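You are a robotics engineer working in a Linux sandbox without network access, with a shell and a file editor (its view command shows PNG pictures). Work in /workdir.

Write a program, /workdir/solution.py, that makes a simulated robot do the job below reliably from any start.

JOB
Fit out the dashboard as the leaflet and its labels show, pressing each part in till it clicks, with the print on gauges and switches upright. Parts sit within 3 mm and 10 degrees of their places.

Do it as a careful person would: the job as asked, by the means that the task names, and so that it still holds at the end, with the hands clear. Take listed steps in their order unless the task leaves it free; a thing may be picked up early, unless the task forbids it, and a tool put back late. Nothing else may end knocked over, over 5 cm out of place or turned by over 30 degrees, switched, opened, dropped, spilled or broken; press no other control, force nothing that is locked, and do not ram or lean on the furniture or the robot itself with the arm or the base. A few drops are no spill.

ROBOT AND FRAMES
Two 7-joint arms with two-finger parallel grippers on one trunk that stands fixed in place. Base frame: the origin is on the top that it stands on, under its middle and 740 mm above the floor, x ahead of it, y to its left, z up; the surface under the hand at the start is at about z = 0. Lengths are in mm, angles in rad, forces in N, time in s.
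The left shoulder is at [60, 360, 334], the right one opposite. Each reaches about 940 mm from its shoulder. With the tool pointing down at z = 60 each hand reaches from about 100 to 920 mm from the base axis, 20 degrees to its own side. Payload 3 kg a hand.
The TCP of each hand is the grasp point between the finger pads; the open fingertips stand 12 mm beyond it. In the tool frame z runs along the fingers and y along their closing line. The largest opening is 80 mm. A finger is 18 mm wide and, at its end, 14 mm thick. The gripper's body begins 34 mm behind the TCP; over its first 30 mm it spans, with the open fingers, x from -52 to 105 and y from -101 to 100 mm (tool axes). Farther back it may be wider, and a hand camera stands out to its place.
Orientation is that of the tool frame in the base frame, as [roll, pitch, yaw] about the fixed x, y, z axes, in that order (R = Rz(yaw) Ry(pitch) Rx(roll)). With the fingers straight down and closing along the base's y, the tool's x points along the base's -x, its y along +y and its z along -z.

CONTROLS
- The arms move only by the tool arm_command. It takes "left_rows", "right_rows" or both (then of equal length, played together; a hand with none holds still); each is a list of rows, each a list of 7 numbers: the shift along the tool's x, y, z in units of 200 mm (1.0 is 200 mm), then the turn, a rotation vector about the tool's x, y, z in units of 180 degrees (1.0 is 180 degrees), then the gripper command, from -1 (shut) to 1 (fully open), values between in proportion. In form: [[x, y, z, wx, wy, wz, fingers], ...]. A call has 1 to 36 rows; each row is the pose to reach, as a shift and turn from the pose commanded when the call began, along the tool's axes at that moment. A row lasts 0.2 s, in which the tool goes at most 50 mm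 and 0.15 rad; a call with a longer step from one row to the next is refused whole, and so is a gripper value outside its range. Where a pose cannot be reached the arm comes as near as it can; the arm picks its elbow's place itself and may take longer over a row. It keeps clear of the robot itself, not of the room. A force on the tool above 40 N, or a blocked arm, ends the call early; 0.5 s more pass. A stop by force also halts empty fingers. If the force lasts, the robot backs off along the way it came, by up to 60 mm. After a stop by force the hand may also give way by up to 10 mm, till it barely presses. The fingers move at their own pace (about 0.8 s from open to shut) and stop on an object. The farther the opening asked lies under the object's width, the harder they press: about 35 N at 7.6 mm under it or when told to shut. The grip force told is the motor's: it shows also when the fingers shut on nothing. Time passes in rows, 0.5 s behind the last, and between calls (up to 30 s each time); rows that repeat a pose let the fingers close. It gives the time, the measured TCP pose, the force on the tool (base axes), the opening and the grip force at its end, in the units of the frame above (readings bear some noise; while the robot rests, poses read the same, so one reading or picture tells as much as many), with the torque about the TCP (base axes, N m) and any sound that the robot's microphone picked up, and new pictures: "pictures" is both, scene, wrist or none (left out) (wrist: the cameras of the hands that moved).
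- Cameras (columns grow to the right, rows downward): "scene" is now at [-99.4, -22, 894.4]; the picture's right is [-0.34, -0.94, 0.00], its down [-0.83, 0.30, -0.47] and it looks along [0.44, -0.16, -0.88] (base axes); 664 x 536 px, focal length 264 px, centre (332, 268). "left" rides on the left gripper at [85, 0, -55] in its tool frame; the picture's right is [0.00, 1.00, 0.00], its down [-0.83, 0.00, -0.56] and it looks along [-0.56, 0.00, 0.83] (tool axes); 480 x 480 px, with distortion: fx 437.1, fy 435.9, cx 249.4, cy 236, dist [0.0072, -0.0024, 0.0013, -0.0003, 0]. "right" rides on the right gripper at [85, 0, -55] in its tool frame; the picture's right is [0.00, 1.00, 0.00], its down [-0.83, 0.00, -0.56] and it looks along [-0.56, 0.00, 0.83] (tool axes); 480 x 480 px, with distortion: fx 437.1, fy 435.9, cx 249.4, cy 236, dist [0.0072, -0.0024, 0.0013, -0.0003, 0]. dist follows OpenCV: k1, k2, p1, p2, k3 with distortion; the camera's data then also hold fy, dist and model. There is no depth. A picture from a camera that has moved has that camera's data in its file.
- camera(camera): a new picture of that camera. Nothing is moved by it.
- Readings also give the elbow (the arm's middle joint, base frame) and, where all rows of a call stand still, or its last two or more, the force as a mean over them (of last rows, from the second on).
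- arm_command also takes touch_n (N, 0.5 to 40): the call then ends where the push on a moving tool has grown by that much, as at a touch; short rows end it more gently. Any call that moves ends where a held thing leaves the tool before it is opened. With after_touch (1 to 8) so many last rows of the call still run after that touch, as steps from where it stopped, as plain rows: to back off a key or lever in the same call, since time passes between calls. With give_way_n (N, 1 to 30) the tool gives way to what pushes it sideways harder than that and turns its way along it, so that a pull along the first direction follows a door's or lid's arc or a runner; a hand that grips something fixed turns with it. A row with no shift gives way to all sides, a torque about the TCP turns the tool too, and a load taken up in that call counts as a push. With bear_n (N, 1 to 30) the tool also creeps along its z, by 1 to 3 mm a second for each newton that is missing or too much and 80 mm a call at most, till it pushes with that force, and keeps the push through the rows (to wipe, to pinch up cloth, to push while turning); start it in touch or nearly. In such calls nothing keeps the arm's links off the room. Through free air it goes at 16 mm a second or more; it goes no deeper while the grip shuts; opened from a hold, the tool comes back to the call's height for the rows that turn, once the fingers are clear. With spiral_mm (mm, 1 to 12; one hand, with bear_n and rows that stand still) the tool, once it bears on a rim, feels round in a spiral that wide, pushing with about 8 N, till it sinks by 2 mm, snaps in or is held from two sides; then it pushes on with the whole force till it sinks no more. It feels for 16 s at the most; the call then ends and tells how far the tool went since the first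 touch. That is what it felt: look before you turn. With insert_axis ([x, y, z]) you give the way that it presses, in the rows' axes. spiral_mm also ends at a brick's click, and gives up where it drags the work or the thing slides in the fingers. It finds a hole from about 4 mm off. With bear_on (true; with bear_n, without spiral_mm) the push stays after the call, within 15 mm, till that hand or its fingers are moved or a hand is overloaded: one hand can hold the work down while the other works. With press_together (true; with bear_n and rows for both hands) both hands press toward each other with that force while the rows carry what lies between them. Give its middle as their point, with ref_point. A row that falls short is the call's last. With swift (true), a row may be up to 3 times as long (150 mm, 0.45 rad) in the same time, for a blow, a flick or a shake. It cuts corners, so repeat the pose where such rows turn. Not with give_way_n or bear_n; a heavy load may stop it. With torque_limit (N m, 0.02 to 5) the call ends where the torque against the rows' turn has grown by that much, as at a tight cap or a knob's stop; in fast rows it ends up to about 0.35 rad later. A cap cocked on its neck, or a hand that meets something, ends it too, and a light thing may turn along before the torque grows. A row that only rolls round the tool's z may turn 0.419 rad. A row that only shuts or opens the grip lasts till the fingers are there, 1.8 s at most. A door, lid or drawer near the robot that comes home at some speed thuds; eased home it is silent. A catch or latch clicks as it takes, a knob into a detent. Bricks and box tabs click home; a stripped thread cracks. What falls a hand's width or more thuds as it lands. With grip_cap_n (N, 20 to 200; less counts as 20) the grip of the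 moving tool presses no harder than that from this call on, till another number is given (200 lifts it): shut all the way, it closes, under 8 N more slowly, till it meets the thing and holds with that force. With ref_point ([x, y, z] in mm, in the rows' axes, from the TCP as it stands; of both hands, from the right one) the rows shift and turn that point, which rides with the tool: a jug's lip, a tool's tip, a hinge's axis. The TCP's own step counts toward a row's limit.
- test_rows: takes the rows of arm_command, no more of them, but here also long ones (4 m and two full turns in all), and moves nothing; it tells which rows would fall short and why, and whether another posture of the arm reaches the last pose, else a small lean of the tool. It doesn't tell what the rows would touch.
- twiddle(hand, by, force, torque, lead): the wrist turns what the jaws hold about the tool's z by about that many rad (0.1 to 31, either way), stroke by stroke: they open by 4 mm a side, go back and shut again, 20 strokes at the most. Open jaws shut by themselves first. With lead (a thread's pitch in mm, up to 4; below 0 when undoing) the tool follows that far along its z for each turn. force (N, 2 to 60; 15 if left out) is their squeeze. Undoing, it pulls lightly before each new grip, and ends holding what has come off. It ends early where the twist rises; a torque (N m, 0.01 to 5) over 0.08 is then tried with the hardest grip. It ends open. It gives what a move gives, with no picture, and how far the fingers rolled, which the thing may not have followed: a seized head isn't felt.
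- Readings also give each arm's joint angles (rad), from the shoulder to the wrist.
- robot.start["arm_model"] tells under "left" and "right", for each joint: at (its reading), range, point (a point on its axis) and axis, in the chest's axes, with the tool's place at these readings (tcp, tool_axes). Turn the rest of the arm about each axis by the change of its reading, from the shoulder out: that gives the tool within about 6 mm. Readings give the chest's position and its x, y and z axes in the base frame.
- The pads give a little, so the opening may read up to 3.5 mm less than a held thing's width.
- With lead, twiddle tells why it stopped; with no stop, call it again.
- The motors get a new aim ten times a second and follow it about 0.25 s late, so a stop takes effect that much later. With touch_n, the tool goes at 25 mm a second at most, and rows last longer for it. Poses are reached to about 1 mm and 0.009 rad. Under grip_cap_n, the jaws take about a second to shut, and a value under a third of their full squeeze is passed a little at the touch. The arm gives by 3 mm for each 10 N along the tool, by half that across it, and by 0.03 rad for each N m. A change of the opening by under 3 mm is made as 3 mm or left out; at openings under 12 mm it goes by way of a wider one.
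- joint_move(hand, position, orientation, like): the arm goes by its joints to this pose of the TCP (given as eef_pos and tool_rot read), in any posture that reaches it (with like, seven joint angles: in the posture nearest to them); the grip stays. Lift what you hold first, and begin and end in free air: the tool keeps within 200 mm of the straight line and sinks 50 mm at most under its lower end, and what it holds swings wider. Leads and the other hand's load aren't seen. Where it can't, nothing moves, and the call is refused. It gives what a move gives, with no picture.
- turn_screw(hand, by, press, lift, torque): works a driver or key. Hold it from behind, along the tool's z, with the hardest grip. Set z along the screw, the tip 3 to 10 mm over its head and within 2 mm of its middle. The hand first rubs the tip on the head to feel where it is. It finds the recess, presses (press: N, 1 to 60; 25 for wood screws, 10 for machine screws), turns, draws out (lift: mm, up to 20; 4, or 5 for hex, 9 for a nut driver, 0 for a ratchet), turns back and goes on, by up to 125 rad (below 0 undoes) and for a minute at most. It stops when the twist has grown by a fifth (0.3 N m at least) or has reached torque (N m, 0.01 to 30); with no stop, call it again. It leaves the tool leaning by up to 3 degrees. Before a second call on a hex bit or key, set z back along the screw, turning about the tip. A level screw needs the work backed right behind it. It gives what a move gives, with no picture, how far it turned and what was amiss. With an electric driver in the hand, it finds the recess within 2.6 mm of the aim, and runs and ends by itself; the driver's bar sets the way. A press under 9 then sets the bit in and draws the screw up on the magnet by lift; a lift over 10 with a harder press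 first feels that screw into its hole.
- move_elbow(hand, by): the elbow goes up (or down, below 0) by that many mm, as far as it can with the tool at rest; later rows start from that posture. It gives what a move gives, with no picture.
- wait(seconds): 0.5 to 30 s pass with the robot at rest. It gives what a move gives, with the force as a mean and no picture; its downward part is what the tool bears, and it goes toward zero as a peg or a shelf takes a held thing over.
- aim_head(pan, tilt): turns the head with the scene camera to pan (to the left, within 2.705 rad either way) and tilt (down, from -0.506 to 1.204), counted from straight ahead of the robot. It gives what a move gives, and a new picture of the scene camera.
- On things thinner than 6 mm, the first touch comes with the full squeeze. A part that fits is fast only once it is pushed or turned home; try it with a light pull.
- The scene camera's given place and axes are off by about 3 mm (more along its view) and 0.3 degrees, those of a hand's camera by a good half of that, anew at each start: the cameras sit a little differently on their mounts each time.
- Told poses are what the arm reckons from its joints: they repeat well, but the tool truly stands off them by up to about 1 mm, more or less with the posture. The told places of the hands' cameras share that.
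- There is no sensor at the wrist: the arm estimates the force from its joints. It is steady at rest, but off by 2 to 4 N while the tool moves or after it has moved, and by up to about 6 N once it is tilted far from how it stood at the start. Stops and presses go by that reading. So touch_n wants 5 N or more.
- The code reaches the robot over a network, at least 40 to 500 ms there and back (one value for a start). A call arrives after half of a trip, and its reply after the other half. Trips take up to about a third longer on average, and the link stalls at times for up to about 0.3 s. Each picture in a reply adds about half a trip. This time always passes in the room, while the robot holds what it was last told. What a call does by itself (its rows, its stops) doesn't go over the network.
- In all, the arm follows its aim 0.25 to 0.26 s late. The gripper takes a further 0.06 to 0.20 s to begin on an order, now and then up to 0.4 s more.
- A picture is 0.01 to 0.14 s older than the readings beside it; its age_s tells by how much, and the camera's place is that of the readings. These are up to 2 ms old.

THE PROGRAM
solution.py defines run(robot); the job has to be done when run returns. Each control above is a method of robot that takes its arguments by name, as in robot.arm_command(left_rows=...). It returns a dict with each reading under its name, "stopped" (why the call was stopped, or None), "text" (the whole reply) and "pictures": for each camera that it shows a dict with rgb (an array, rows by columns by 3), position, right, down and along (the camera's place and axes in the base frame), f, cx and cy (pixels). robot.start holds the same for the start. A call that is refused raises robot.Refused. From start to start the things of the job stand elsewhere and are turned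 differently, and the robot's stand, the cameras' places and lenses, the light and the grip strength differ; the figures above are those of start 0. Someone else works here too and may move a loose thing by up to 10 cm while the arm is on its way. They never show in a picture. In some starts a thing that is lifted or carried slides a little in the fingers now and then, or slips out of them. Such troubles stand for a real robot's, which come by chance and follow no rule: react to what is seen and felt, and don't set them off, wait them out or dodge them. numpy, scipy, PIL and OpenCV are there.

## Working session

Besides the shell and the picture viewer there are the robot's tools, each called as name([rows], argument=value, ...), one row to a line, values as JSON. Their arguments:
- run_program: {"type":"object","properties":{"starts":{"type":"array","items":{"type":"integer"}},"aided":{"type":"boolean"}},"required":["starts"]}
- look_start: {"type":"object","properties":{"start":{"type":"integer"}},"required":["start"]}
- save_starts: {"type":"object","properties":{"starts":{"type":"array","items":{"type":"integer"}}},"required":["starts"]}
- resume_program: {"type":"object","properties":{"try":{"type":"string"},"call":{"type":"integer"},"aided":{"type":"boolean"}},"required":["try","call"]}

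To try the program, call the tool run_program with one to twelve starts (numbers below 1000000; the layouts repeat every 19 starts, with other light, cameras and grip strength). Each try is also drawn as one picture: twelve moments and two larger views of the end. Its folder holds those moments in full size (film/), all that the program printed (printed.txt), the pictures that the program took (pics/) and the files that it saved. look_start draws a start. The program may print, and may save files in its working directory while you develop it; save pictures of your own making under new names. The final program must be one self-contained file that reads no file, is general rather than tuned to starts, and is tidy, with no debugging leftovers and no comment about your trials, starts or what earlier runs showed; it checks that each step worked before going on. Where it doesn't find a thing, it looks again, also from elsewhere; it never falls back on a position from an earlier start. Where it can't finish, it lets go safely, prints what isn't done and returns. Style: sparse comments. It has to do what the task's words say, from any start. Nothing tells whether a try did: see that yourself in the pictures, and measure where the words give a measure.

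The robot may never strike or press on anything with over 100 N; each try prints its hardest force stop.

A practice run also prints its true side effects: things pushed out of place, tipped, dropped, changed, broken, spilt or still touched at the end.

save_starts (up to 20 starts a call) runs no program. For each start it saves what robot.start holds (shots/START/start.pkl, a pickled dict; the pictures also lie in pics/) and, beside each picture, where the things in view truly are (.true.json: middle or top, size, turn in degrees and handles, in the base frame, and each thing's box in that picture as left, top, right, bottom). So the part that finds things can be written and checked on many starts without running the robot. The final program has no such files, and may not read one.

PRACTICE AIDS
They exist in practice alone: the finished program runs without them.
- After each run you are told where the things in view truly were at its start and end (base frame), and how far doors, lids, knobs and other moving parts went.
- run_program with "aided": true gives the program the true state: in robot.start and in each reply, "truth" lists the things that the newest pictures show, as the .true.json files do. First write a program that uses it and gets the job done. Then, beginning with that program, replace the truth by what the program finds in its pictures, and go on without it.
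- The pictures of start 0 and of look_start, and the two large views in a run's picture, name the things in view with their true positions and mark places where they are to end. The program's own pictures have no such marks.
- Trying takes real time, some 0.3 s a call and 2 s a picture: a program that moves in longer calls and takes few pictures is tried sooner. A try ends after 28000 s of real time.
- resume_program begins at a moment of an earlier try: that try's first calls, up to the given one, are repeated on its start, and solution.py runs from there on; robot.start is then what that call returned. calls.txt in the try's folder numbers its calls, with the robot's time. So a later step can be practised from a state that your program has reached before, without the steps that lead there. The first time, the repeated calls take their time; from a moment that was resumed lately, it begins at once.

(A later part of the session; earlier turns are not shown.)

```bash
cd /workdir && cat src/p6_job.py; cat src/dev_head.py; cat dev.py
```

```text
# ---------------------------------------------------------------- the job

HOVER = 78.0  # height of a carried part's foot over the bench
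LEANS = np.radians([0, 12, -12, 24, -24, 36, -33, 48, 56])
CAMERA = pose((85, 0, -55), (0, -0.59, 0))


@dataclass
class Way:
    """How a hand gets at a thing: its grasp in the thing's frame, and the postures above and at it."""
    cost: float
    hand: str
    grasp: np.ndarray
    width: float
    opening: float
    postures: np.ndarray


class Job:
    def __init__(self, robot):
        self.body = Body(robot)
        self.world = World(self.body)
        self.reached = {}
        self.hand = self.hold = self.width = None

    # ---- planning

    def reach(self, hand, *poses):
        key = hand, np.round(np.array(poses) * (30, 30, 30, 1)).astype(int).tobytes()
        if key not in self.reached:
            self.reached[key] = self.body.reach(hand, poses)
        return self.reached[key]

    def hand_room(self, T, opening, things):
        """Room round the hand on its way down to a pose."""
        balls = tool_balls(opening)
        balls = np.vstack([np.column_stack([carry(raised(T, up), balls[:, :3]), balls[:, 3]]) for up in (0, 12, 24, 40)])
        return min(clearance(balls, things), (balls[:, 2] - balls[:, 3]).min() + 3)

    def on_bench(self, part, T, hand, grasp, width):
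        """The way to take a part up or put it down at a pose on the bench, if there is one."""
        things = self.world.things(part)
        if part.slot is not None:
            things = [thing for thing in things if thing[0] is not STAND] + [(STAND, raised(self.world.stand.pose, -3))]
        room, opening = max((min(self.hand_room(T @ grasp, width + extra, things), extra / 2), width + extra)
                            for extra in (16, 11, 7))
        found = room > 1 and self.reach(hand, raised(T @ grasp, HOVER), T @ grasp)
        return found and Way(found[0] + 6 / room, hand, grasp, width, opening, found[1])

    def depth_held(self, part, rim, grasp, width):
        """How deep a part can go in before the opening fingers would touch its neighbours."""
        for depth in np.append(np.arange(part.kind.depth, 2, -1.5), 0):
            if self.hand_room(raised(rim, -depth) @ grasp, width + 6, self.world.things(part)) > 1:
                return depth
        return 0

    def at_seat(self, part, rim, hand, grasp, width):
        depth = self.depth_held(part, rim, grasp, width)
        found = depth >= min(8, part.kind.depth / 2) and self.reach(hand, self.over(rim) @ grasp, raised(rim, -depth) @ grasp)
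        return found and Way(found[0] + 1 - depth / part.kind.depth, hand, grasp, width, width + 6, found[1])

    @staticmethod
    def over(rim):
        return raised(rim, HOVER + 14 - rim[2, 3])

    def takes(self, part, T, lean):
        """The ways to take a part up with this lean of the hand, the cheapest first."""
        kind, found = part.kind, []
        for hand, (heading, width, height) in itertools.product(HANDS, kind.grips):
            grasp = flat(0, 0, 0, heading) @ tool_down((-kind.ahead, 0, height), 0, lean)
            way = self.on_bench(part, T, hand, grasp, width)
            if way:
                way.cost += 4 * abs(lean) + 0.25 * norm(way.postures[0] - self.body.joints(hand))
                found.append(way)
        return sorted(found, key=lambda way: way.cost)

    def direct(self, part, T, leans):
        """The best (cost, way to take, way to seat, rim) for a part that lies at T; None if there is none."""
        best = None
        for lean in leans:
            if best and best[0] < 4 * abs(lean) + 3:
                break
            for take, turn in itertools.product(self.takes(part, T, lean), part.kind.alike):
                if best and take.cost + 0.5 > best[0]:
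                    break
                rim = self.world.panel @ part.rim @ flat(0, 0, 0, turn)
                put = self.at_seat(part, rim, take.hand, take.grasp, take.width)
                if put:
                    cost = take.cost + put.cost + 0.25 * norm(put.postures[0] - take.postures[0])
                    cost += 3 * (len(part.kind.alike) == 2 and turn > 0)
                    if not best or cost < best[0]:
                        best = cost, take, put, rim
        return best

    def relay(self, part):
        """Like direct, but to a free spot on the bench from which the part can go straight to its seat."""
        floor = raised(self.world.panel, -PANEL_TOP)
        spots = [floor @ flat(u, v) for u in range(-500, 501, 40) for v in range(-260, 181, 40)]
        spots = [T for T in spots if clearance(np.array([[*T[:2, 3], 20, 0]]), self.world.things(part)) > part.shape.radius + 12]
        spots.sort(key=lambda T: norm((T - part.pose)[:2, 3]) + norm((T - self.world.panel)[:2, 3]) * 1.5)
        onward = {}
        for lean in LEANS:
            for take, (k, spot) in itertools.product(self.takes(part, part.pose, lean)[:4], enumerate(spots[:30])):
                for yaw in (0, 0.6, -0.6):
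                    T = spot @ flat(0, 0, 0, yaw)
                    put = self.on_bench(part, T, take.hand, take.grasp, take.width)
                    if put and (k, yaw) not in onward:
                        onward[k, yaw] = self.direct(part, T, LEANS[:1])
                    if put and onward[k, yaw]:
                        return take.cost + put.cost + onward[k, yaw][0] + 2, take, put, T
        return None

    # ---- looking

    def view(self, target, distance):
        """A hand's picture of a point from steeply above."""
        found = []
        for hand, heading, lean in itertools.product(HANDS, turns(12), (0.5, 0.2)):
            T = tool_down((0, 0, 0), heading, lean)
            T[:3, 3] = target - carry(T @ CAMERA, (0, 0, distance))
            way = self.reach(hand, T)
            if way and self.body.room(hand, way[1], self.body.fixed_balls(OTHER[hand]), True)[0] > 0:
                found.append((way[0] + 0.25 * norm(way[1][0] - self.body.joints(hand)) - 2 * lean, hand, way[1]))
        for _, hand, postures in sorted(found, key=lambda one: one[0])[:4]:
            try:
                self.body.approach(hand, postures)
            except Trouble as trouble:
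                log(f"  view: {trouble}")  #dev
                continue
            yield self.world.picture(hand)

    def look(self, target, sought=None):
        """Looks at the bench round a point, and brings what is known of it up to date."""
        for picture in self.view(np.array([*target[:2], 20.0]), 340):
            self.world.update(picture, sought)
            return picture
        return None

    def prepare(self):
        world = self.world
        world.survey(world.find_panel())
        log("missing " + ", ".join(p.name for p in world.loose() if p.pose is None))  #dev
        if not any(world.read_panel(picture) for picture in self.view(carry(world.panel, (-15, -30, 0)), 340)):
            raise Trouble("the panel's labels cannot be read")
        log(f"panel {show(world.panel)}")  #dev
        self.reached.clear()
        first = [part.pose[:3, 3] for part in world.of_kind(GAUGE) + world.of_kind(SWITCH) if part.pose is not None]
        if first:
            self.look(np.median(first, 0))

    def search(self):
        """Looks all over the bench, one picture at each step."""
        world, body = self.world, self.body
        for picture in world.scene_pictures():
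            yield world.survey(picture)
        for u, v in itertools.product((-330, 330, -540, 540, 0), (-220, 20)):
            yield self.look(carry(world.panel, (u, v, 0)))

    def locate(self, part, search):
        world = self.world
        if part.kind is FUSE and part.last is None:
            self.locate(world.stand, search)
            if part.slot is None:
                picture = self.look(world.stand.pose[:3, 3], world.stand)
                if picture is None or world.stand.pose is None or not world.read_stand(picture):
                    raise Trouble("the fuses cannot be told apart")
        if part.pose is None and part.last is not None:
            self.look(part.last[:3, 3])
        if part.pose is None and not any(part.pose is not None for _ in search):
            raise Trouble(f"the {part.name} is not to be seen")

    # ---- handling

    def take(self, part, way):
        """Looks at a part from above and takes it; gives its pose in the hand, or None if it lies elsewhere."""
        body, world, hand = self.body, self.world, way.hand
        body.approach(hand, way.postures)
        expected = part.pose
        world.update(world.picture(hand), world.stand if part.slot is not None else part)
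        if part.pose is None:
            return None
        target = part.pose @ way.grasp
        change = inv(expected @ way.grasp) @ target
        way = self.on_bench(part, part.pose, hand, way.grasp, way.width)
        if norm(change[:3, 3]) > 15 or norm(turn_of(change)) > 0.15 or not way:
            return None
        body.opening[hand] = way.opening
        stopped = body.slide(hand, raised(target, 64 - target[2, 3]), 10)
        stopped = stopped or body.slide(hand, target, 4.5, touch_n=8)
        if not stopped:
            body.grip(hand, 0)
        hold, width = inv(body.tool(hand)) @ part.pose, body.width(hand)
        log(f"  grip {width} of {way.width} off {(inv(body.tool(hand)) @ target)[:3, 3].round(1)} {stopped}")  #dev
        if stopped or abs(width - way.width + 0.8) > 3:
            body.grip(hand, way.opening)
            body.slide(hand, raised(target, HOVER))
            raise Trouble(f"the fingers missed the {part.name}")
        hold[1, 3] = inv(way.grasp)[1, 3]
        world.place(part, None)
        part.slot = None
        body.load[hand] = np.array([(*carry(hold, (x, 0, part.shape.middle[2])), min(part.shape.radius, 18))
                                    for x in np.linspace(-0.4, 0.4, 7) * part.shape.size[0]])
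        self.hand, self.hold, self.width = hand, hold, width
        self.carry(part, body.slide, raised(body.tool(hand), 14), 5)
        self.carry(part, body.slide, raised(target, HOVER))
        return hold

    def carry(self, part, move, *arguments, **options):
        """Makes a move of the hand that holds a part, and checks that it still does."""
        stopped = move(self.hand, *arguments, **options)
        if abs(self.body.width(self.hand) - self.width) > 0.5: log(f"    width {self.width} -> {self.body.width(self.hand)} in {move.__name__} at {show(self.body.tool(self.hand))} {stopped}")  #dev
        if self.body.width(self.hand) < 2:
            part.last = self.body.tool(self.hand) @ self.hold
            self.let_go(60)
            raise Trouble(f"the {part.name} slipped out")
        return stopped

    def let_go(self, opening):
        self.body.grip(self.hand, opening)
        self.body.load[self.hand], self.hold = np.zeros((0, 4)), None

    def set_down(self, part, way, T):
        body, hand = self.body, self.hand
        self.carry(part, body.approach, way.postures)
        self.see_held(part, self.world.picture(hand))
        self.carry(part, body.slide, raised(T, 8) @ inv(self.hold), 12, touch_n=8)
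        self.carry(part, body.slide, raised(T, -3) @ inv(self.hold), 1.2, touch_n=5)
        self.world.place(part, body.tool(hand) @ self.hold)
        self.let_go(way.opening)
        body.slide(hand, raised(body.tool(hand), HOVER))

    def see_held(self, part, picture):
        """Measures how the part sits in the hand; it may have slid."""
        tool = self.body.tool(self.hand)
        (T, found), (slid, better) = (picture.fit(part.shape, tool @ self.hold, np.array(spread), self.world.things(), tool)
                                      for spread in ((0.6, 0.7, 0.6, 0.005, 0.01, 0.005), (3, 1, 3, 0.01, 0.08, 0.01)))
        a, b = (inv(tool) @ X @ inv(self.hold) for X in (T, slid))  #dev
        log(f"  hand {found:.2f} {a[:3, 3].round(1)} {np.degrees(turn_of(a)).round(1)} slid {better:.2f} {b[:3, 3].round(1)} {np.degrees(turn_of(b)).round(1)} width {self.body.width(self.hand)}")  #dev
        keep("hand", part.name, picture, tool, self.hold, T, self.world.panel, self.body.width(self.hand))  #dev
        if better > found + 0.15:
            T, found = slid, better
        if part.kind is GAUGE and picture.needle(T) is not None:
            T = picture.needle(T)
        if found > 0.3:
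            self.hold = inv(tool) @ T

    def enter(self, part, way, rim):
        """Puts the held part into its hole as far as the fingers allow; gives its depth and the rim as seen."""
        body, world, hand, kind = self.body, self.world, self.hand, part.kind
        self.carry(part, body.approach, way.postures)
        picture = world.picture(hand)
        self.see_held(part, picture)
        hold, grasp, clicks = self.hold, inv(self.hold), body.clicks
        panel, found = picture.fit(world.board, world.panel, np.array([1.5, 1.5, 1.5, 0.004, 0.004, 0.005]),
                                   [(part.shape, body.tool(hand) @ hold)], rim)
        rim = (panel if found > 0.3 else world.panel) @ inv(world.panel) @ rim
        room = self.depth_held(part, rim, grasp, body.width(hand))

        def depth():
            return rim[2, 3] - (body.tool(hand) @ hold)[2, 3]

        self.carry(part, body.slide, raised(rim, 9) @ grasp, 12, touch_n=8)
        self.carry(part, body.slide, raised(rim, 3) @ grasp, 1.5, touch_n=6)
        aim = (inv(rim) @ body.tool(hand) @ hold)[:3, 3].round(1)  #dev
        self.carry(part, body.slide, raised(rim, -room) @ grasp, 1.2, touch_n=6)
        log(f"  hole {found:.2f} {(rim - world.panel @ part.rim)[:3, 3].round(1)} aim {aim} in {depth():.1f} of {room} clicks {body.clicks - clicks}")  #dev
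        if depth() < 2.5 and body.clicks == clicks:
            self.carry(part, body.stay, 3, bear_n=10, spiral_mm=4, insert_axis=(-body.tool(hand)[2, :3]).tolist())
            log(f"  spiral {depth():.1f} off {(inv(rim) @ body.tool(hand) @ hold)[:2, 3].round(1)} clicks {body.clicks - clicks}")  #dev
        if depth() >= 2.5 and body.clicks == clicks and room == kind.depth:
            self.carry(part, body.slide, raised(body.tool(hand), depth() - room - 5), 1, touch_n=14)
            log(f"  push {depth():.1f} clicks {body.clicks - clicks}")  #dev
        return depth(), rim

    def insert(self, part, way, rim):
        body, world, hand, kind = self.body, self.world, self.hand, part.kind
        clicks = body.clicks
        for _ in range(3):
            depth, seen = self.enter(part, way, rim)
            if depth >= 2.5 or body.clicks > clicks:
                break
            self.carry(part, body.slide, self.over(rim) @ way.grasp, 10)
        else:
            raise Trouble(f"the {part.name} does not go in")
        self.let_go(body.width(hand) + 6)
        if body.clicks == clicks:
            self.press(hand, carry(seen, (0, 0, part.shape.size[2] - kind.depth)), kind.depth - depth, clicks)
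        body.slide(hand, raised(body.tool(hand), HOVER + 50 - body.tool(hand)[2, 3]))
        part.seat = raised(part.rim, -kind.depth) @ flat(0, 0, 0, round((yaw_of(rim) - yaw_of(world.panel)) / np.pi) * np.pi)
        world.rebuild()
        if body.clicks == clicks:
            raise Trouble(f"the {part.name} did not click")

    def press(self, hand, top, proud, clicks):
        """Presses a part home with the shut fingertips; top is where its top will be then."""
        body = self.body
        T = body.tool(hand)
        corner = T[:3, :3] @ (-7 * np.clip(8 * T[2, 0], -1, 1), 0, 12)
        body.slide(hand, raised(T, max(top[2] + proud + 8 - corner[2] - T[2, 3], 0)), 10)
        body.grip(hand, 0)
        T[:3, 3] = top - corner
        body.slide(hand, raised(T, proud + 3), 10)
        for force in (24, 34):
            stopped = body.slide(hand, raised(T, -force / 3), 1, touch_n=force)
            log(f"  press {force}: top {(body.tool(hand) - T)[2, 3]:.1f} clicks {body.clicks - clicks} {stopped[:40]}")  #dev
            if body.clicks > clicks:
                return

    def bring(self, part):
        """Plans a way for a loose part and follows it, to its seat or to a better spot on the bench."""
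        plan = self.direct(part, part.pose, LEANS)
        seated = plan is not None and (plan[0] < 14 or part.kind is FUSE)
        if not seated:
            other = self.relay(part)
            seated = plan is not None and (other is None or plan[0] < other[0])
            plan = plan if seated else other
        if plan is None:
            self.world.place(part, None)
            raise Trouble(f"the {part.name} is out of reach")
        cost, take, put, goal = plan
        log(f"{part.name}: t {self.body.readings['time_s']:.0f} {take.hand} cost {cost:.1f} head {np.degrees(yaw_of(take.grasp)) + 180:.0f} lean {np.degrees(np.arcsin(-take.grasp[2, 0])):.0f} h {take.grasp[2, 3]} {'' if seated else 'RELAY'}")  #dev
        if self.take(part, take) is not None:
            (self.insert if seated else self.set_down)(part, put, goal)

    def fit_part(self, part):
        search = self.search()
        for _ in range(8):
            try:
                self.locate(part, search)
                self.bring(part)
            except Trouble as trouble:
                log(f"TROUBLE {trouble}")  #dev
                if self.hold is not None:
                    raise
                if "to be seen" in str(trouble): return  #dev
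            if part.seat is not None:
                return


def run(robot):
    job = Job(robot)
    try:
        job.prepare()
        for part in job.world.parts:
            job.fit_part(part)
    except Trouble as trouble:
        print("Stopped:", trouble)
    finally:  #dev
        finish()  #dev
    print("Not done:", [part.name for part in job.world.parts if part.seat is None])


import pickle, time
np.set_printoptions(precision=1, suppress=True, linewidth=200)
_LOG, _KEPT, _T0 = [], [], time.time()
def log(text):
    _LOG.append(text)
    with open("log.txt", "a") as f: f.write(text + "\n")
def show(T): return np.round([*T[:3, 3], np.degrees(yaw_of(T))], 1)
def keep(*items):
    _KEPT.append(tuple({k: v for k, v in vars(i).items() if k != "tones"} if isinstance(i, Picture) else i for i in items))
def finish():
    pickle.dump(_KEPT, open("kept.pkl", "wb")); print("real %.0f s, cpu %.0f s" % (time.time() - _T0, time.process_time()))
import pickle, json, time, sys, glob
exec(compile(''.join(open(f).read() for f in sorted(glob.glob('/workdir/src/p*.py')))+open('/workdir/src/dev_head.py').read(),'/workdir/solution.py','exec'))
def log(t): print(t)
np.set_printoptions(precision=1,suppress=True,linewidth=200)
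def start(s): return pickle.load(open(f'/workdir/shots/{s}/start.pkl','rb'))
def save(n,rgb): cv2.imwrite('/workdir/v/'+n+'.png',np.ascontiguousarray(rgb[:,:,::-1]) if rgb.ndim==3 else rgb)
def tool_of(d):
    R=np.column_stack([d['right'],d['down'],d['along']])@inv(np.column_stack([[0,1,0],[-0.8307,0,-0.5567],[-0.5567,0,0.8307]]))
    T=np.eye(4); T[:3,:3]=Rotation.from_matrix(R).as_matrix(); T[:3,3]=np.array(d['position'])-T[:3,:3]@(85,0,-55); return T
def pic_of(d,opening=80,bench=None):
    b=bench_colour(d['rgb'])[0] if bench is None else bench
    p=Picture(d,b); p.rgb=d['rgb']
    if 'dist' in d:
        for c in finger_outlines(opening): p.hide(carry(tool_of(d),c))
    return p
def overlay(p,items,k=2,others=(),crop=None):
    im=cv2.resize(p.rgb,None,fx=k,fy=k,interpolation=cv2.INTER_CUBIC); al=[]
    for shape,T in items:
        _,px,_,_=p.edges(shape,T,others); al.append(px)
        for x,y in px: cv2.circle(im,(int(((x+.5)*k-.5)*16),int(((y+.5)*k-.5)*16)),14,(255,0,255),-1,cv2.LINE_AA,4)
    if crop:
        c=(p.project(carry(items[0][1],items[0][0].middle))*k).astype(int); im=np.pad(im,((crop*2,)*2,(crop*2,)*2,(0,0))); c=np.clip(c,-crop,np.array(p.clear.shape[::-1])*k+crop)+crop*2
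        im=im[c[1]-crop:c[1]+crop,c[0]-crop:c[0]+crop]
    return im
def mosaic(ims,n,name='a'):
    ims=ims+[ims[0]*0]*(-len(ims)%n); save(name,np.vstack([np.hstack(ims[i:i+n]) for i in range(0,len(ims),n)]))
def xyz(T): return np.round([*T[:3,3],np.degrees(yaw_of(T))],1)
class Fake:
    class Refused(Exception): pass
    def __init__(s,st): s.start=st
def truth(s):
    d={}
    for f in glob.glob(f'/workdir/shots/{s}/pics/*.true.json'):
        for t in json.load(open(f)).get('things',[]): d[(t['name'],tuple(t['centre']))]=t
    return list(d.values())
def kept(run):
    K=pickle.load(open(glob.glob(f'/workdir/runs/{run}*/kept.pkl')[0],'rb')); out=[]
    for k in K:
        k=list(k)
        for i,x in enumerate(k):
            if isinstance(x,dict) and 'rgb' in x:
                p=Picture.__new__(Picture); p.__dict__.update(x)
                b=x.get('bench'); b=(bench_colour(x['rgb']) or [np.array(COLOURS['bench'])])[0] if b is None else b
                p.tones=tone(cv2.GaussianBlur((x['rgb']/b*COLOURS['bench']).astype(np.float32),(0,0),0.6)); k[i]=p
        out.append(k)
    return out
PARTS={p.name:p for p in parts_in_order()}; PARTS['fuse stand']=Part('fuse stand',None,STAND)
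```

```bash
cd /workdir && ls runs && cat t10.py && cat t11.py && cat runs/014*/log.txt | head -150
```

```text
002_start1
003_start0
004_start0
005_start0
006_start0
007_start0
008_start0
009_start0
011_start30
011_start4
011_start7
012_start7
013_start0
014_start0
015_start1
015_start2
015_start3
015_start5
016_start5
017_start5
018_start2
from dev import *
class F(Fake):
    def camera(s,camera): return s.start
for s in map(int,sys.argv[1:]):
    j=Job(F(start(s))); w=j.world; t=time.time(); w.survey_scene(w.find_panel())
    for k,u in enumerate(COLUMNS): w.of_kind(SWITCH)[k].rim=flat(u,-8); w.of_kind(FUSE)[k].rim=flat(u,-78,9); f=w.of_kind(FUSE)[k]; f.slot=STAND_SLOTS[k]; f.pose=w.stand.pose@f.slot
    line=''
    for p in w.parts:
        t=time.time()
        if p.pose is None: line+=' [?]'; continue
        if p.kind is SWITCH and abs(wrap(yaw_of(p.pose)-yaw_of(w.panel)))>1.57: p.pose=p.pose@flat(0,0,0,np.pi)
        if p.kind is GAUGE: p.pose=flat(*p.pose[:3,3],yaw_of(w.panel))
        plan=j.direct(p,p.pose,LEANS); tag=''
        if not plan or plan[0]>14:
            o=j.relay(p) if p.kind is not FUSE else None
            if o and (not plan or o[0]<plan[0]): plan=o; tag='R'
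        if plan: line+=' %s%s%d/%d:%.0f'%(tag,plan[1].hand[0],(np.degrees(yaw_of(plan[1].grasp))+180.5)%360,np.round(np.degrees(np.arcsin(-plan[1].grasp[2,0]))),plan[0])
        else: line+=' [X %s %s]'%(p.name,xyz(p.pose))
        if time.time()-t>8: line+='(%.0fs)'%(time.time()-t)
        p.pose=p.slot=None; p.seat=raised(p.rim,-p.kind.depth); w.rebuild()
    print(s,line,flush=True)
from dev import *
d=start(3)['pictures']['right']; im=d['rgb']
g=cv2.resize(im[340:,:110].mean(2).astype(np.float32),None,fx=4,fy=4,interpolation=cv2.INTER_CUBIC)
m=(g<78).astype(np.uint8); c=max(cv2.findContours(m,cv2.RETR_EXTERNAL,cv2.CHAIN_APPROX_NONE)[0],key=cv2.contourArea)
P=(cv2.approxPolyDP(c,2.0,True)[:,0]+.5)/4-.5+(0,340)
xy=cv2.undistortPoints(P[:,None].astype(np.float64),np.array([[d['f'],0,d['cx']],[0,d['fy'],d['cy']],[0,0,1]]),np.array(d['dist']))[:,0]*100
print(np.round(xy,1).tolist(), d['cx'],d['cy'],d['f'])
found  missing
panel [ 448.6 -300.5   44.8  -45. ]
FUEL gauge: t 10 right cost 2.2 head 180 lean 0 
    unlike right [-0.08, 0.0, 0.08, -0.0, -0.03, 0.01, 0.02]
  see FUEL gauge like 0.86 found 0.95 at [214.4  56.7  -1.2 -59.8] moved 6.4
FUEL gauge: t 19 right cost 1.9 head 180 lean 0 
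  see FUEL gauge like 0.88 found 0.90 at [214.2  56.6  -1.3 -59.2] moved 0.2
  grip 57.2 of 58 off [ 0.1  0.6 -0. ] 
    unlike right [0.21, 0.0, -0.21, -0.0, 0.01, 0.0, -0.0]
  hand found 0.71 shift [-0.5 -0.3 -0.1] turn [-0.4 -0.2  0.4] width 57.2
  hole found 0.70 shift [ 0.4 -0.6 -0.3]
  aim off [ 0.  -0.6  2.6] 
  in 23.2 of 24.0 off [-0.2  0.3] clicks 0 
  press 22: top 0.8 clicks 1 stopped in row 18 (right hand): the forc
VOLTS gauge: t 56 right cost 1.4 head 180 lean 0 
  see VOLTS gauge like 0.55 found 0.85 at [365.1 -52.4  -1.5 -27.7] moved 3.6
  see TRIM gauge like 0.77 found 0.80 at [262.1 -12.2  -1.3 -31.8] moved 4.6
VOLTS gauge: t 59 right cost 1.4 head 180 lean 0 
  see VOLTS gauge like 0.53 found 0.15 at [380.3 -51.9   0.2 163.2] moved 15.3
  see VOLTS gauge like 0.57 found 0.07 at [270.5 -90.1   1.   26.3] moved 101.8
  see VOLTS gauge like 0.53 found 0.15 at [380.3 -51.9   0.2 163.2] moved 15.3
TROUBLE the VOLTS gauge is not where it was
VOLTS gauge: t 63 left cost 4.8 head 180 lean 0 
    unlike left [-0.11, -0.0, 0.12, 0.0, 0.05, -0.0, -0.03]
  see VOLTS gauge like 0.29 found 0.06 at [ -41.2   44.5    0.7 -133.7] moved 97.0
  see VOLTS gauge like 0.28 found 0.04 at [ -55.2   51.4    0.1 -179.7] moved 81.6
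TROUBLE the VOLTS gauge is not where it was
TRIM gauge: t 82 right cost 1.8 head 90 lean 0 
  see TRIM gauge like 0.91 found 0.95 at [263.7 -12.4  -1.8 -45.7] moved 1.7
TRIM gauge: t 86 right cost 1.7 head 120 lean 0 
    unlike right [-0.26, 0.0, 0.25, -0.0, -0.03, 0.0, 0.02]
  see TRIM gauge like 0.90 found 0.90 at [263.3 -12.1  -1.7 -33.4] moved 0.5
TRIM gauge: t 90 right cost 1.6 head 120 lean 0 
    unlike right [-0.24, 0.0, 0.23, -0.0, -0.03, 0.0, 0.02]
  see TRIM gauge like 0.90 found 0.94 at [263.3 -12.1  -1.6 -45.1] moved 0.0
TRIM gauge: t 94 right cost 1.6 head 120 lean 0 
    unlike right [-0.15, 0.0, 0.15, -0.0, -0.02, 0.0, 0.01]
  see TRIM gauge like 0.91 found 0.94 at [263.6 -12.   -1.8 -45.7] moved 0.3
  grip 56.6 of 58 off [ 0.4  0.5 -0. ] 
  hand found 0.85 shift [ 0.  -0.3 -0.3] turn [0.  0.2 0.4] width 56.6
  hole found 0.71 shift [ 0.4 -1.1  0.1]
  aim off [0.1 0.6 3.2] 
  in 24.2 of 24.0 off [-0.6 -0.3] clicks 0 
  press 22: top 0.3 clicks 1 
NAV switch: t 132 left cost 1.8 head 270 lean 0 
    unlike left [0.26, 0.21, 0.19, 0.03, -0.41, -0.21, 0.09]
    unlike left [-0.1, 0.0, 0.1, 0.0, 0.01, -0.0, -0.0]
  see NAV switch like 0.91 found 0.83 at [ 310.8 -129.6   -0.8  -73.5] moved 5.9
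NAV switch: t 151 left cost 1.3 head 90 lean 0 
  see NAV switch like 0.91 found 0.84 at [ 310.8 -130.    -0.6  -73.3] moved 0.4
  grip 23.8 of 24 off [-0.4 -0.2 -0.1] 
  hand found 0.82 shift [-1.7 -0.4  0.9] turn [ 0.1  0.1 -0.1] width 23.8
  hole found 0.73 shift [ 1.5 -0.   0.3]
  aim off [0.5 0.2 2.8] 
  in 1.8 of 22.0 off [0.7 0.4] clicks 0 stopped in row 7 (left hand): 
  spiral 21.3 off [0.3 0.7] clicks 0 stopped in row 3 (left hand): 
  push 21.3 clicks 0
  press 22: top 0.2 clicks 1 
ANCHOR switch: t 193 left cost 1.3 head 360 lean 0 
  see ANCHOR switch like 0.95 found 0.85 at [ 245.2 -168.8   -1.1  -15.6] moved 3.5
  grip 45.8 of 43 off [0.2 0.5 0.9] 
TROUBLE the fingers missed the ANCHOR switch
ANCHOR switch: t 206 left cost 1.1 head 360 lean 0 
  see ANCHOR switch like 0.95 found 0.86 at [ 244.7 -170.    -0.8  -15.9] moved 1.2
  grip 45.8 of 43 off [0.4 0.5 0. ] 
TROUBLE the fingers missed the ANCHOR switch
BILGE switch: t 216 left cost 1.3 head 360 lean 0 
  see BILGE switch like 0.91 found 0.87 at [235.1 -99.3  -0.7 -38.9] moved 4.6
  see ANCHOR switch like 0.95 found 0.87 at [ 243.8 -171.7   -1.5  -15.7] moved 1.9
  grip 45.8 of 43 off [0.2 0.6 1. ] 
TROUBLE the fingers missed the BILGE switch
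BILGE switch: t 229 left cost 1.2 head 360 lean 0 
  see BILGE switch like 0.92 found 0.88 at [ 234.1 -100.6   -0.7  -38.9] moved 1.7
  see ANCHOR switch like 0.95 found 0.87 at [ 243.8 -171.7   -1.4  -15.7] moved 0.1
  grip 45.8 of 43 off [ 0.6 -0.2 -0.1] 
TROUBLE the fingers missed the BILGE switch
HORN switch: t 241 left cost 2.1 head 90 lean 0 
  see HORN switch like 0.91 found 0.89 at [ 153.3 -174.8   -0.5  -21.7] moved 3.6
HORN switch: t 248 left cost 1.4 head 270 lean 0 
  see HORN switch like 0.92 found 0.89 at [ 153.7 -174.8   -0.4  -22. ] moved 0.3
  grip 23.8 of 24 off [ 0.2 -0.6 -0.5] 
  hand found 0.78 shift [-0.2 -1.5  1.8] turn [0.6 0.7 0.3] width 21.4
  hole found 0.75 shift [-0.4  1.5  0.2]
  aim off [ 0.6 -0.   3.6] 
  in 19.5 of 22.0 off [1.1 0.2] clicks 0 
  push 19.4 clicks 0
  press 22: top 0.6 clicks 0 
  press 34: top 0.2 clicks 1 
DECK switch: t 291 right cost 3.0 head 360 lean 0 
    unlike right [-0.08, -0.0, 0.09, 0.0, 0.03, 0.0, -0.02]
  see DECK switch like 0.95 found 0.84 at [166.8 -28.9  -0.6 -20.5] moved 6.0
DECK switch: t 302 right cost 2.1 head 180 lean 0 
    unlike right [-0.13, -0.0, 0.14, -0.0, 0.04, 0.0, -0.03]
  see DECK switch like 0.94 found 0.85 at [166.6 -28.6  -0.7 -20.4] moved 0.3
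  grip 45.8 of 43 off [-0.3 -0.5  0.5] 
TROUBLE the fingers missed the DECK switch
DECK switch: t 313 right cost 2.1 head 180 lean 0 
  see DECK switch like 0.94 found 0.86 at [166.5 -29.2  -0.7 -20.1] moved 0.6
  grip 45.8 of 43 off [-0.1 -0.6 -0.5] 
TROUBLE the fingers missed the DECK switch
PUMP switch: t 324 left cost 4.4 head 180 lean -24 
  see PUMP switch like 0.91 found 0.89 at [  70.7 -131.1   -0.2  -19.5] moved 7.0
PUMP switch: t 335 right cost 6.4 head 90 lean -36 
  see PUMP switch like 0.93 found 0.88 at [  71.2 -131.4   -0.1  -19.7] moved 0.5
  grip 23.7 of 24 off [-0.1 -0.2 -0.1] 
    unlike right [0.17, 0.0, -0.17, -0.0, -0.0, 0.0, -0.0]
  hand found 0.72 shift [-1.8 -0.1  0.2] turn [ 0.1  0.4 -0.2] width 23.7
  hole found 0.85 shift [ 0.  -0.4 -0.2]
  aim off [-0.3  0.3  3.3] 
  in 20.9 of 22.0 off [0.3 0.2] clicks 0 
  push 22.0 clicks 1
  see fuse stand like 0.87 found 0.99 at [ 524.  -618.1    1.6  -11.6] moved 4.3
  see fuse stand like 0.87 found 1.00 at [ 523.2 -617.8   -0.4  -11.6] moved 0.9
  stand {'red': np.int64(0), 'yellow': np.int64(1), 'tan': np.int64(2), 'green': np.int64(3), 'blue': np.int64(4), 'purple': np.int64(5)}
5 A fuse: t 379 right cost 5.2 head 360 lean -36 
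  see fuse stand like 0.87 found 1.00 at [ 523.5 -617.9   -0.2  -11.6] moved 0.3
  grip 4.5 of 5 off [-0.2  0.  -0. ] 
    unlike right [-0.1, 0.0, 0.1, -0.0, 0.01, 0.01, -0.01]
  hand found 0.67 shift [ 1.6 -0.1 -0.7] turn [ 0.   0.8 -0. ] width 4.5
  hole found 0.91 shift [ 0.8 -0.1  0.4]
  aim off [1.1 0.1 3.2] 
  in -1.9 of 6.3 off [ 0.3 -0.3] clicks 0 stopped in row 3 (right hand):
  spiral 4.2 off [-1.  -1.3] clicks 1 stopped in row 3 (right hand):
3 A fuse: t 413 right cost 4.8 head 360 lean -24 
  see fuse stand like 0.79 found 1.00 at [ 523.  -618.1   -0.3  -11.6] moved 0.5
  grip 4.5 of 5 off [-0.1 -0.3 -0.4] 
  hand found 0.66 shift [-0.2  0.5  0.7] turn [ 0.1  0.6 -0.6] width 4.4
  hole found 0.83 shift [0.5 0.1 0.1]
  aim off [ 0.3 -0.1  3.3] 
  in 0.1 of 6.3 off [0.5 0.3] clicks 0 stopped in row 7 (right hand):
  spiral 6.2 off [-0.7  0.1] clicks 1 stopped in row 3 (right hand):
10 A fuse: t 444 right cost 3.6 head 360 lean -12 
  see fuse stand like 0.83 found 0.99 at [ 523.2 -617.7   -0.2  -11.6] moved 0.4
  grip 4.2 of 5 off [-0.2 -0.8 -0.1] 
  hand found 0.88 shift [-0.2  0.2  0.2] turn [-0.  -0.2 -0. ] width 4.2
  hole found 0.87 shift [ 0.4 -0.2  0.2]
  aim off [-0.5  0.1  4. ] 
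  in -1.6 of 6.3 off [ 0.2 -0.2] clicks 0 stopped in row 4 (right hand):
  spiral 6.1 off [ 0.9 -0.2] clicks 1 stopped in row 3 (right hand):
15 A fuse: t 473 right cost 2.8 head 360 lean 0 
  see fuse stand like 0.79 found 1.00 at [ 522.5 -618.1   -0.5  -11.7] moved 0.8
  grip 4.2 of 5 off [-0.1  0.3  0.8] 
  hand found 0.79 shift [-0.8  0.2  0.2] turn [0.  0.7 0.1] width 4.2
  hole found 0.86 shift [ 0.3 -0.6 -0.1]
  aim off [1.1 0.3 3.7] 
  in 0.2 of 6.3 off [0.8 0.1] clicks 0 stopped in row 8 (right hand):
  spiral 5.5 off [ 0.7 -0.3] clicks 1 stopped in row 3 (right hand):
20 A fuse: t 504 right cost 2.4 head 360 lean 0 
  see fuse stand like 0.88 found 0.97 at [ 522.8 -618.3   -1.2  -11.7] moved 0.3
  grip 4.2 of 5 off [ 0.1 -0.1 -0.4] 
```

View /workdir/start0/pics/000_scene.png

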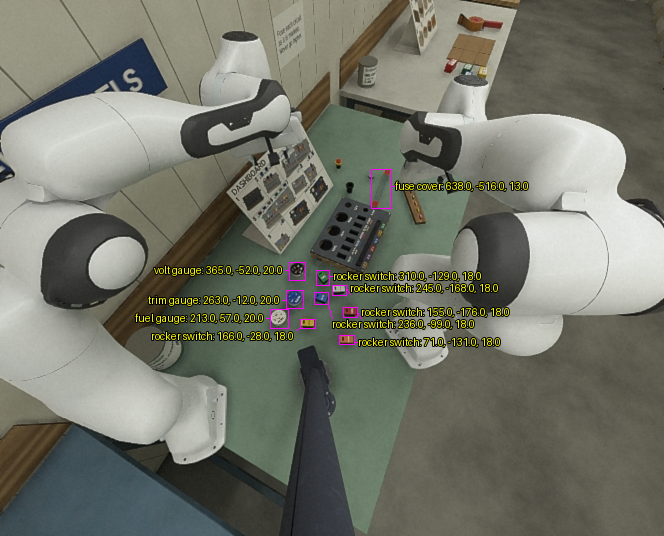

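```bash
cd /workdir && grep -v "  see " runs/015_start2/log.txt | cut -c1-170 | head -190
```

```text
missing 
panel [ 447.3 -302.3   46.1  -44.9]
FUEL gauge: t 20 left cost 4.4 head 180 lean 12 h 38.0 
  grip 57.2 of 58 off [ 0.5 -0.3 -0.2] 
  hand 0.53 [-0.  -0.6  0.6] [-0.  -0.2  0. ] slid 0.53 [-1.2 -0.3  1.3] [-0.1 -0.6  0.1] width 57.2
  hole 0.71 [ 2.7  2.5 -3.2] aim [0.  0.4 2.7] in 20.8 of 21.0 clicks 0
  press 24: top 3.9 clicks 1 stopped in row 20 (left hand): the force
VOLTS gauge: t 60 right cost 2.1 head 60 lean 0 h 38.0 
  grip 56.9 of 58 off [0.  0.6 0.5] 
  hand 0.81 [-1.8 -0.7 -1.4] [-0.   0.5 -0. ] slid 0.80 [-2.  -0.7 -1.3] [-0.   0.3 -0.1] width 56.9
  hole 0.67 [0.7 0.6 0.7] aim [0.1 0.6 3.6] in 18.4 of 24.0 clicks 0
  press 24: top -0.2 clicks 1 stopped in row 24 (right hand): the forc
TRIM gauge: t 101 right cost 1.7 head 60 lean 0 h 38.0 
  grip 56.9 of 58 off [-0.2 -0.2  0.3] 
  hand 0.82 [-0.9 -0.5 -0.7] [0.  0.3 0. ] slid 0.83 [-1.  -0.5 -0.7] [0.  0.3 0. ] width 56.9
  hole 0.71 [0.6 0.5 0.7] aim [-0.  -0.5  3.4] in 24.9 of 24.0 clicks 0
  press 24: top -0.3 clicks 1 stopped in row 17 (right hand): the forc
NAV switch: t 137 left cost 1.5 head 360 lean 0 h 32.0 
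  grip 46.3 of 46.6 off [-0.   0.2  0.1] 
  hand 0.55 [-0.7 -0.4  0.3] [-0.1 -0.1  0.1] slid 0.58 [-1.1 -0.4  0.6] [ 0.1 -0.   0.2] width 46.3
  hole 0.68 [ 0.7  2.1 -3.1] aim [-0.1  0.2  3.5] in 16.6 of 16.0 clicks 0
  press 24: top 2.0 clicks 1 
ANCHOR switch: t 176 left cost 5.2 head 180 lean 24 h 32.0 
ANCHOR switch: t 183 left cost 4.3 head 180 lean 24 h 32.0 
  grip 46.4 of 46.6 off [-0.8  0.4 -0.2] 
  hand 0.88 [ 0.1 -0.3 -0.5] [ 0.   0.9 -0. ] slid 0.89 [-0.1 -0.4 -0.3] [-0.   1.4  0. ] width 46.4
  hole 0.77 [ 2.3  2.6 -2.9] aim [ 0.1 -0.1  3.1] in 13.3 of 13.0 clicks 0
  press 24: top 3.9 clicks 0 stopped in row 20 (left hand): the force
  press 34: top 2.4 clicks 1 
BILGE switch: t 225 left cost 1.9 head 180 lean 0 h 32.0 
  grip 46.1 of 46.6 off [ 0.2 -0.9 -0.7] 
  hand 0.68 [-0.5 -0.7  0.5] [ 0.1  0.2 -0.1] slid 0.67 [-0.7 -0.7  0.6] [ 0.   0.3 -0.1] width 46.1
  hole 0.81 [ 2.9  2.2 -2.6] aim [-0.  -1.   2.8] in 13.8 of 14.5 clicks 0
  press 24: top 3.1 clicks 0 stopped in row 20 (left hand): the force
  press 34: top 2.0 clicks 1 
HORN switch: t 264 left cost 3.5 head 270 lean 12 h 39.5 
  grip 23.8 of 22.3 off [-0.3  0.2  0.1] 
  hand 0.64 [-0.4 -0.6  0.6] [ 0.  -0.1  0.3] slid 0.75 [-1.1 -0.6  1.1] [ 0.1 -0.4  0.6] width 23.8
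  hole 0.75 [ 1.4  3.  -3. ] aim [0.2 0.2 2.7] in 11.6 of 11.5 clicks 0
  press 24: top 1.7 clicks 1 
DECK switch: t 300 right cost 2.2 head 180 lean 0 h 32.0 
  grip 45.9 of 46.6 off [0.2 0.5 0.3] 
  hand 0.68 [-1.4 -0.  -0.4] [ 0.1 -0.1 -0.1] slid 0.70 [-1.7 -0.  -0.1] [ 0.  -0.1 -0.1] width 45.9
  hole 0.87 [2.5 1.6 1.1] aim [ 0.4 -0.6  3.5] in 1.5 of 19.0 clicks 0
  spiral 20.5 off [-0.8 -0.7] clicks 0
  press 24: top -1.3 clicks 0 
    ! arm_command stopped in row 11 (right hand): the force on the tool passed its limit at 43 N (the readings are from after the stop); the commanded pose is now the mea
  press 34: top -0.9 clicks 0 stopped in row 11 (right hand): the forc
TROUBLE the DECK switch did not click
PUMP switch: t 346 left cost 4.9 head 180 lean -24 h 32.0 
  grip 46.3 of 46.6 off [-0.2  0.  -0.2] 
  hand 0.80 [-0.6 -0.4  1.1] [ 0.2 -0.4 -0.1] slid 0.83 [-0.9 -0.5  1.3] [ 0.2 -0.8 -0.2] width 46.3
  hole 0.80 [ 3.6  1.6 -2.6] aim [-0.  -0.2  2.5] in 12.1 of 16.0 clicks 0
  press 24: top 2.9 clicks 0 
  press 34: top 2.2 clicks 1 
  stand ['red', 'yellow', 'tan', 'green', 'blue', 'purple']
5 A fuse: t 395 right cost 5.3 head 360 lean -24 h 21.0 
  grip 4.5 of 5 off [ 0.2  0.1 -0.3] 
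  hand 0.72 [ 0.2 -1.4 -0.1] [-0.2  0.1 -0. ] slid 0.79 [ 0.3 -1.4 -0.5] [-0.7  2.2 -0.1] width 4.5
  hole 0.82 [0.3 2.1 1.1] aim [0.1 0.  2.8] in 0.4 of 6.3 clicks 0
  spiral 6.2 off [-0.6  0.1] clicks 1
3 A fuse: t 431 right cost 5.8 head 360 lean -12 h 21.0 
  grip 4.3 of 5 off [-0.1 -0.5 -0.4] 
  hand 0.80 [-0.2 -0.4  0.3] [-0.1 -0.   0. ] slid 0.80 [-0.5 -0.5  0.6] [-0.3 -0.1 -0.1] width 4.3
  hole 0.84 [0.4 2.  0.5] aim [0.  0.3 3.2] in -0.4 of 6.3 clicks 0
    ! arm_command stopped in row 3 (right hand): the force on the tool passed its limit at 40 N (the readings are from after the stop); the commanded pose is now the meas
  spiral 7.4 off [-1.4  1.1] clicks 1
    drift right [0.29, -0.48, -0.21, -0.02, 0.32, 0.45, -0.18]
10 A fuse: t 468 right cost 3.8 head 360 lean -12 h 21.0 
  grip 4.3 of 5 off [-0.1  0.5 -0.3] 
  hand 0.76 [-0.5 -1.5 -0.4] [-0.2 -0.2  0.2] slid 0.80 [-1.1 -1.5  0.2] [-0.7 -1.5  0.4] width 4.1
  hole 0.84 [0.1 1.9 0.9] aim [-0.4 -0.1  3.3] in -0.0 of 6.3 clicks 0
  spiral 6.5 off [-0.2 -0.6] clicks 1
15 A fuse: t 499 right cost 2.9 head 360 lean 0 h 21.0 
  grip 4.1 of 5 off [-0.5 -0.8 -0.1] 
  hand 0.53 [-0.6 -1.1 -0.5] [-0.2  0.2  0.1] slid 0.57 [-1.3 -1.3 -0.2] [-0.6  1.8  0.4] width 4.1
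  hole 0.78 [0.  1.9 0.9] aim [ 0.1 -0.4  3.5] in -0.2 of 6.3 clicks 0
  spiral 3.6 off [0.4 0.3] clicks 0
  push 5.6 clicks 1
20 A fuse: t 529 right cost 2.2 head 360 lean 0 h 21.0 
  grip 4.1 of 5 off [-0.5 -0.  -0.2] 
  hand 0.54 [-0.6 -1.2 -0.5] [-0.1  0.   0.1] slid 0.59 [-1.7 -1.2  0.2] [-0.4 -0.3  0.2] width 4.1
  hole 0.78 [-0.1  1.8  0.7] aim [ 0.1 -0.7  3.1] in 0.4 of 6.3 clicks 0
  spiral 6.3 off [0.6 0.3] clicks 1
30 A fuse: t 556 right cost 2.2 head 360 lean 0 h 21.0 
  grip 4.1 of 5 off [ 0.2 -0.6  0.3] 
  hand 0.54 [-1.1 -0.9 -1.1] [-0.   0.1  0.1] slid 0.63 [-3.1 -0.9  0.4] [0.  2.  0.4] width 4.1
  hole 0.76 [-0.1  1.9  0.5] aim [-0.1  0.4  3.8] in -1.2 of 6.3 clicks 0
  spiral 5.0 off [-0.5  0.3] clicks 1
fuse cover: t 584 right cost 2.9 head 180 lean 0 h 24.0 
  grip 25.0 of 25.5 off [ 0.3 -0.  -0.6] 
  hand 0.89 [ 1.3  0.1 -1.8] [ 0.1  0.3 -0.1] slid 0.88 [ 1.2  0.1 -2.8] [ 0.3 -0.7 -0.1] width 25.0
  hole 0.76 [2.2 1.6 1.2] aim [ 0.2 -0.3  3.8] in -0.9 of 9.0 clicks 0
  spiral 6.7 off [-0.3  0. ] clicks 0
  push 7.6 clicks 1
power outlet: t 616 right cost 1.5 head 180 lean 0 h 43.0 
  grip 34.7 of 36 off [-0.  -0.4  0.5] 
  hand 0.70 [-0.5 -0.  -0.2] [-0.  0.  0.] slid 0.68 [-0.7 -0.   0. ] [-0.1  0.2  0. ] width 34.7
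  hole 0.62 [2.1 1.  0.7] aim [-0.5 -0.   3.7] in 30.8 of 30.5 clicks 0
  press 24: top 0.2 clicks 1 
stop button: t 650 right cost 1.7 head 180 lean 0 h 36.0 
  grip 29.9 of 30.4 off [-0.   0.7  0.3] 
  hand 0.67 [-0.6  0.5 -0.8] [ 0.2 -0.3 -0. ] slid 0.70 [-0.5  0.5 -0.9] [ 0.4 -0.5 -0. ] width 29.9
  hole 0.59 [2.  1.3 0.4] aim [0.  0.  2.3] in 21.2 of 21.5 clicks 0
  press 24: top -0.0 clicks 1 
outlet cap: t 684 right cost 1.5 head 150 lean 0 h 17.0 
  grip 29.3 of 30 off [0.1 0.7 0.5] 
  hand 0.56 [-0.8  0.5 -0.6] [ 0.1  0.5 -0. ] slid 0.55 [3.  0.6 3.2] [-0.  -5.2  0. ] width 29.3
    width 29.3 -> 30.4 in slide at [ 578.7 -335.4   82.3  -74.7] 
    width 29.3 -> 30.4 in slide at [ 579.3 -334.8   75.7  -74.7] 
    width 29.3 -> 30.4 in slide at [ 579.4 -335.    69.4  -74.7] stopped in row 7 (right hand): the force on the tool changed by as much as was asked; the commanded pose 
  hole 0.66 [2.  0.7 0.9] aim [-0.4  0.3  2.8] in 3.5 of 5.5 clicks 0
  press 24: top 0.5 clicks 1 
```

```bash
cd /workdir && ls runs/015_start2 runs/015_start2/film; head -30 runs/015_start2/calls.txt | cut -c1-200; for s in 1 3 5; do echo == $s; grep -E "TROUBLE|!|LOST" runs/015_start$s/log.txt | cut -c1-220 | head -30; done
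```

```text
runs/015_start2:
calls.txt
film
film.png
kept.pkl
log.txt
pics
printed.txt
solution.py

runs/015_start2/film:
00_0s.png
01_28s.png
02_65s.png
03_89s.png
04_126s.png
05_165s.png
06_235s.png
07_293s.png
08_407s.png
09_504s.png
10_659s.png
11_715s.png
1 0.2 s camera
2 12.4 s joint_move
3 14.5 s joint_move
4 14.6 s camera
5 17.2 s joint_move
6 18.7 s joint_move
7 20.5 s joint_move
8 20.6 s camera
9 28.2 s joint_move
10 28.4 s camera
11 30.5 s arm_command
12 32.6 s arm_command
13 34.1 s arm_command
14 35.3 s arm_command
15 36.6 s arm_command
16 39.4 s joint_move
17 39.5 s camera
18 42.1 s arm_command
19 43.8 s arm_command
20 48.5 s arm_command
21 49.7 s arm_command
22 51.0 s arm_command
23 52.6 s arm_command
24 53.5 s arm_command
25 58.1 s arm_command
26 59.5 s arm_command
27 64.8 s joint_move
28 66.5 s joint_move
29 68.2 s joint_move
30 68.3 s camera
== 1
    ! arm_command stopped in row 1 (right hand): the force on the tool passed its limit at 40 N (the readings are from after the stop); the commanded pose is now the measured one
    ! joint_move stopped (left hand): the force on the tool passed its limit at 40 N (the readings are from after the stop); the commanded pose is now the measured one
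TROUBLE the left arm stopped: stopped (left hand): the force on the tool passed its limit at 40 N (the readings are from after the stop); the commanded pose is now the measured one
    ! joint_move stopped (left hand): the arm was blocked; the commanded pose is now the measured one
TROUBLE the left arm stopped: stopped (left hand): the arm was blocked; the commanded pose is now the measured one
    ! arm_command stopped in row 11 (left hand): the force on the tool passed its limit at 43 N (the readings are from after the stop); the commanded pose is now the measured one
    ! arm_command stopped in row 12 (left hand): the force on the tool passed its limit at 41 N (the readings are from after the stop); the commanded pose is now the measured one
    ! arm_command stopped in row 13 (left hand): the force on the tool passed its limit at 40 N (the readings are from after the stop); the commanded pose is now the measured one
  LOST DECK switch at [134.3 -40.2   0.5 -39.7]
  LOST DECK switch at [133.9 -36.    1.3 -40.1]
  LOST DECK switch at [133.8 -36.    1.3 -40.1]
  LOST DECK switch at [134.2 -36.1   1.3 -40.2]
  LOST DECK switch at [133.9 -36.2   1.3 -40.1]
  LOST DECK switch at [133.9 -36.1   1.4 -40.2]
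  LOST DECK switch at [133.9 -36.    1.3 -40. ]
  LOST DECK switch at [133.9 -36.1   1.3 -40.1]
TROUBLE the left arm refused a move: it found no way there; nothing moved
== 3
    ! arm_command stopped in row 11 (right hand): the force on the tool passed its limit at 44 N (the readings are from after the stop); the commanded pose is now the measured one
    ! arm_command stopped in row 10 (left hand): the force on the tool passed its limit at 42 N (the readings are from after the stop); the commanded pose is now the measured one
    ! arm_command stopped in row 3 (left hand): the held thing left the tool; the commanded pose is now the measured one
TROUBLE the ANCHOR switch slipped out
TROUBLE the ANCHOR switch is out of reach
  LOST ANCHOR switch at [ 910.3 -503.9    0.    75. ]
  LOST ANCHOR switch at [ 686.  -398.2    0.   -15. ]
  LOST ANCHOR switch at [ 901.  -506.6    0.   105. ]
  LOST DECK switch at [ 196.6 -162.    -0.4  -51.4]
TROUBLE the ANCHOR switch is not to be seen
TROUBLE the left arm refused a move: it found no way there; nothing moved
    ! arm_command heard: pop
  LOST HORN switch at [ 148.4 -221.3   -0.8  -39.7]
  LOST HORN switch at [ 151.7 -215.9    0.   -45. ]
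  LOST HORN switch at [ 156.5 -216.9    0.   135. ]
    ! joint_move heard: thud
    ! joint_move stopped (left hand): the held thing left the tool; the commanded pose is now the measured one
TROUBLE the fingers missed the HORN switch
TROUBLE the fingers missed the HORN switch
TROUBLE the fingers missed the HORN switch
TROUBLE the fingers missed the HORN switch
TROUBLE the fingers missed the HORN switch
    ! arm_command stopped in row 3 (left hand): the force on the tool passed its limit at 40 N (the readings are from after the stop); the commanded pose is now the measured one
    ! arm_command stopped in row 12 (left hand): the force on the tool passed its limit at 42 N (the readings are from after the stop); the commanded pose is now the measured one
    ! arm_command stopped in row 10 (right hand): the force on the tool passed its limit at 43 N (the readings are from after the stop); the commanded pose is now the measured one
  LOST ANCHOR switch at [ 844.7 -422.7    0.    75. ]
== 5
    ! arm_command stopped in row 10 (right hand): the force on the tool passed its limit at 42 N (the readings are from after the stop); the commanded pose is now the measured one
    ! joint_move stopped (left hand): the force on the tool passed its limit at 40 N (the readings are from after the stop); the commanded pose is now the measured one
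TROUBLE the left arm stopped: stopped (left hand): the force on the tool passed its limit at 40 N (the readings are from after the stop); the commanded pose is now the measured one
    ! joint_move stopped (left hand): the force on the tool passed its limit at 40 N (the readings are from after the stop); the commanded pose is now the measured one
TROUBLE the left arm stopped: stopped (left hand): the force on the tool passed its limit at 40 N (the readings are from after the stop); the commanded pose is now the measured one
    ! joint_move stopped (left hand): the force on the tool passed its limit at 40 N (the readings are from after the stop); the commanded pose is now the measured one
TROUBLE the left arm stopped: stopped (left hand): the force on the tool passed its limit at 40 N (the readings are from after the stop); the commanded pose is now the measured one
    ! joint_move stopped (left hand): the force on the tool passed its limit at 66 N (the readings are from after the stop); the commanded pose is now the measured one
TROUBLE the left arm stopped: stopped (left hand): the force on the tool passed its limit at 66 N (the readings are from after the stop); the commanded pose is now the measured one
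    ! joint_move stopped (left hand): the force on the tool passed its limit at 40 N (the readings are from after the stop); the commanded pose is now the measured one
TROUBLE the left arm stopped: stopped (left hand): the force on the tool passed its limit at 40 N (the readings are from after the stop); the commanded pose is now the measured one
    ! joint_move stopped (left hand): the force on the tool passed its limit at 40 N (the readings are from after the stop); the commanded pose is now the measured one
TROUBLE the left arm stopped: stopped (left hand): the force on the tool passed its limit at 40 N (the readings are from after the stop); the commanded pose is now the measured one
    ! joint_move stopped (left hand): the force on the tool passed its limit at 40 N (the readings are from after the stop); the commanded pose is now the measured one
TROUBLE the left arm stopped: stopped (left hand): the force on the tool passed its limit at 40 N (the readings are from after the stop); the commanded pose is now the measured one
    ! joint_move stopped (left hand): the force on the tool passed its limit at 40 N (the readings are from after the stop); the commanded pose is now the measured one
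TROUBLE the left arm stopped: stopped (left hand): the force on the tool passed its limit at 40 N (the readings are from after the stop); the commanded pose is now the measured one
    ! joint_move stopped (left hand): the force on the tool passed its limit at 40 N (the readings are from after the stop); the commanded pose is now the measured one
TROUBLE the left arm stopped: stopped (left hand): the force on the tool passed its limit at 40 N (the readings are from after the stop); the commanded pose is now the measured one
    ! joint_move stopped (left hand): the force on the tool passed its limit at 40 N (the readings are from after the stop); the commanded pose is now the measured one
TROUBLE the left arm stopped: stopped (left hand): the force on the tool passed its limit at 40 N (the readings are from after the stop); the commanded pose is now the measured one
    ! arm_command stopped in row 9 (right hand): the force on the tool passed its limit at 40 N (the readings are from after the stop); the commanded pose is now the measured one
```

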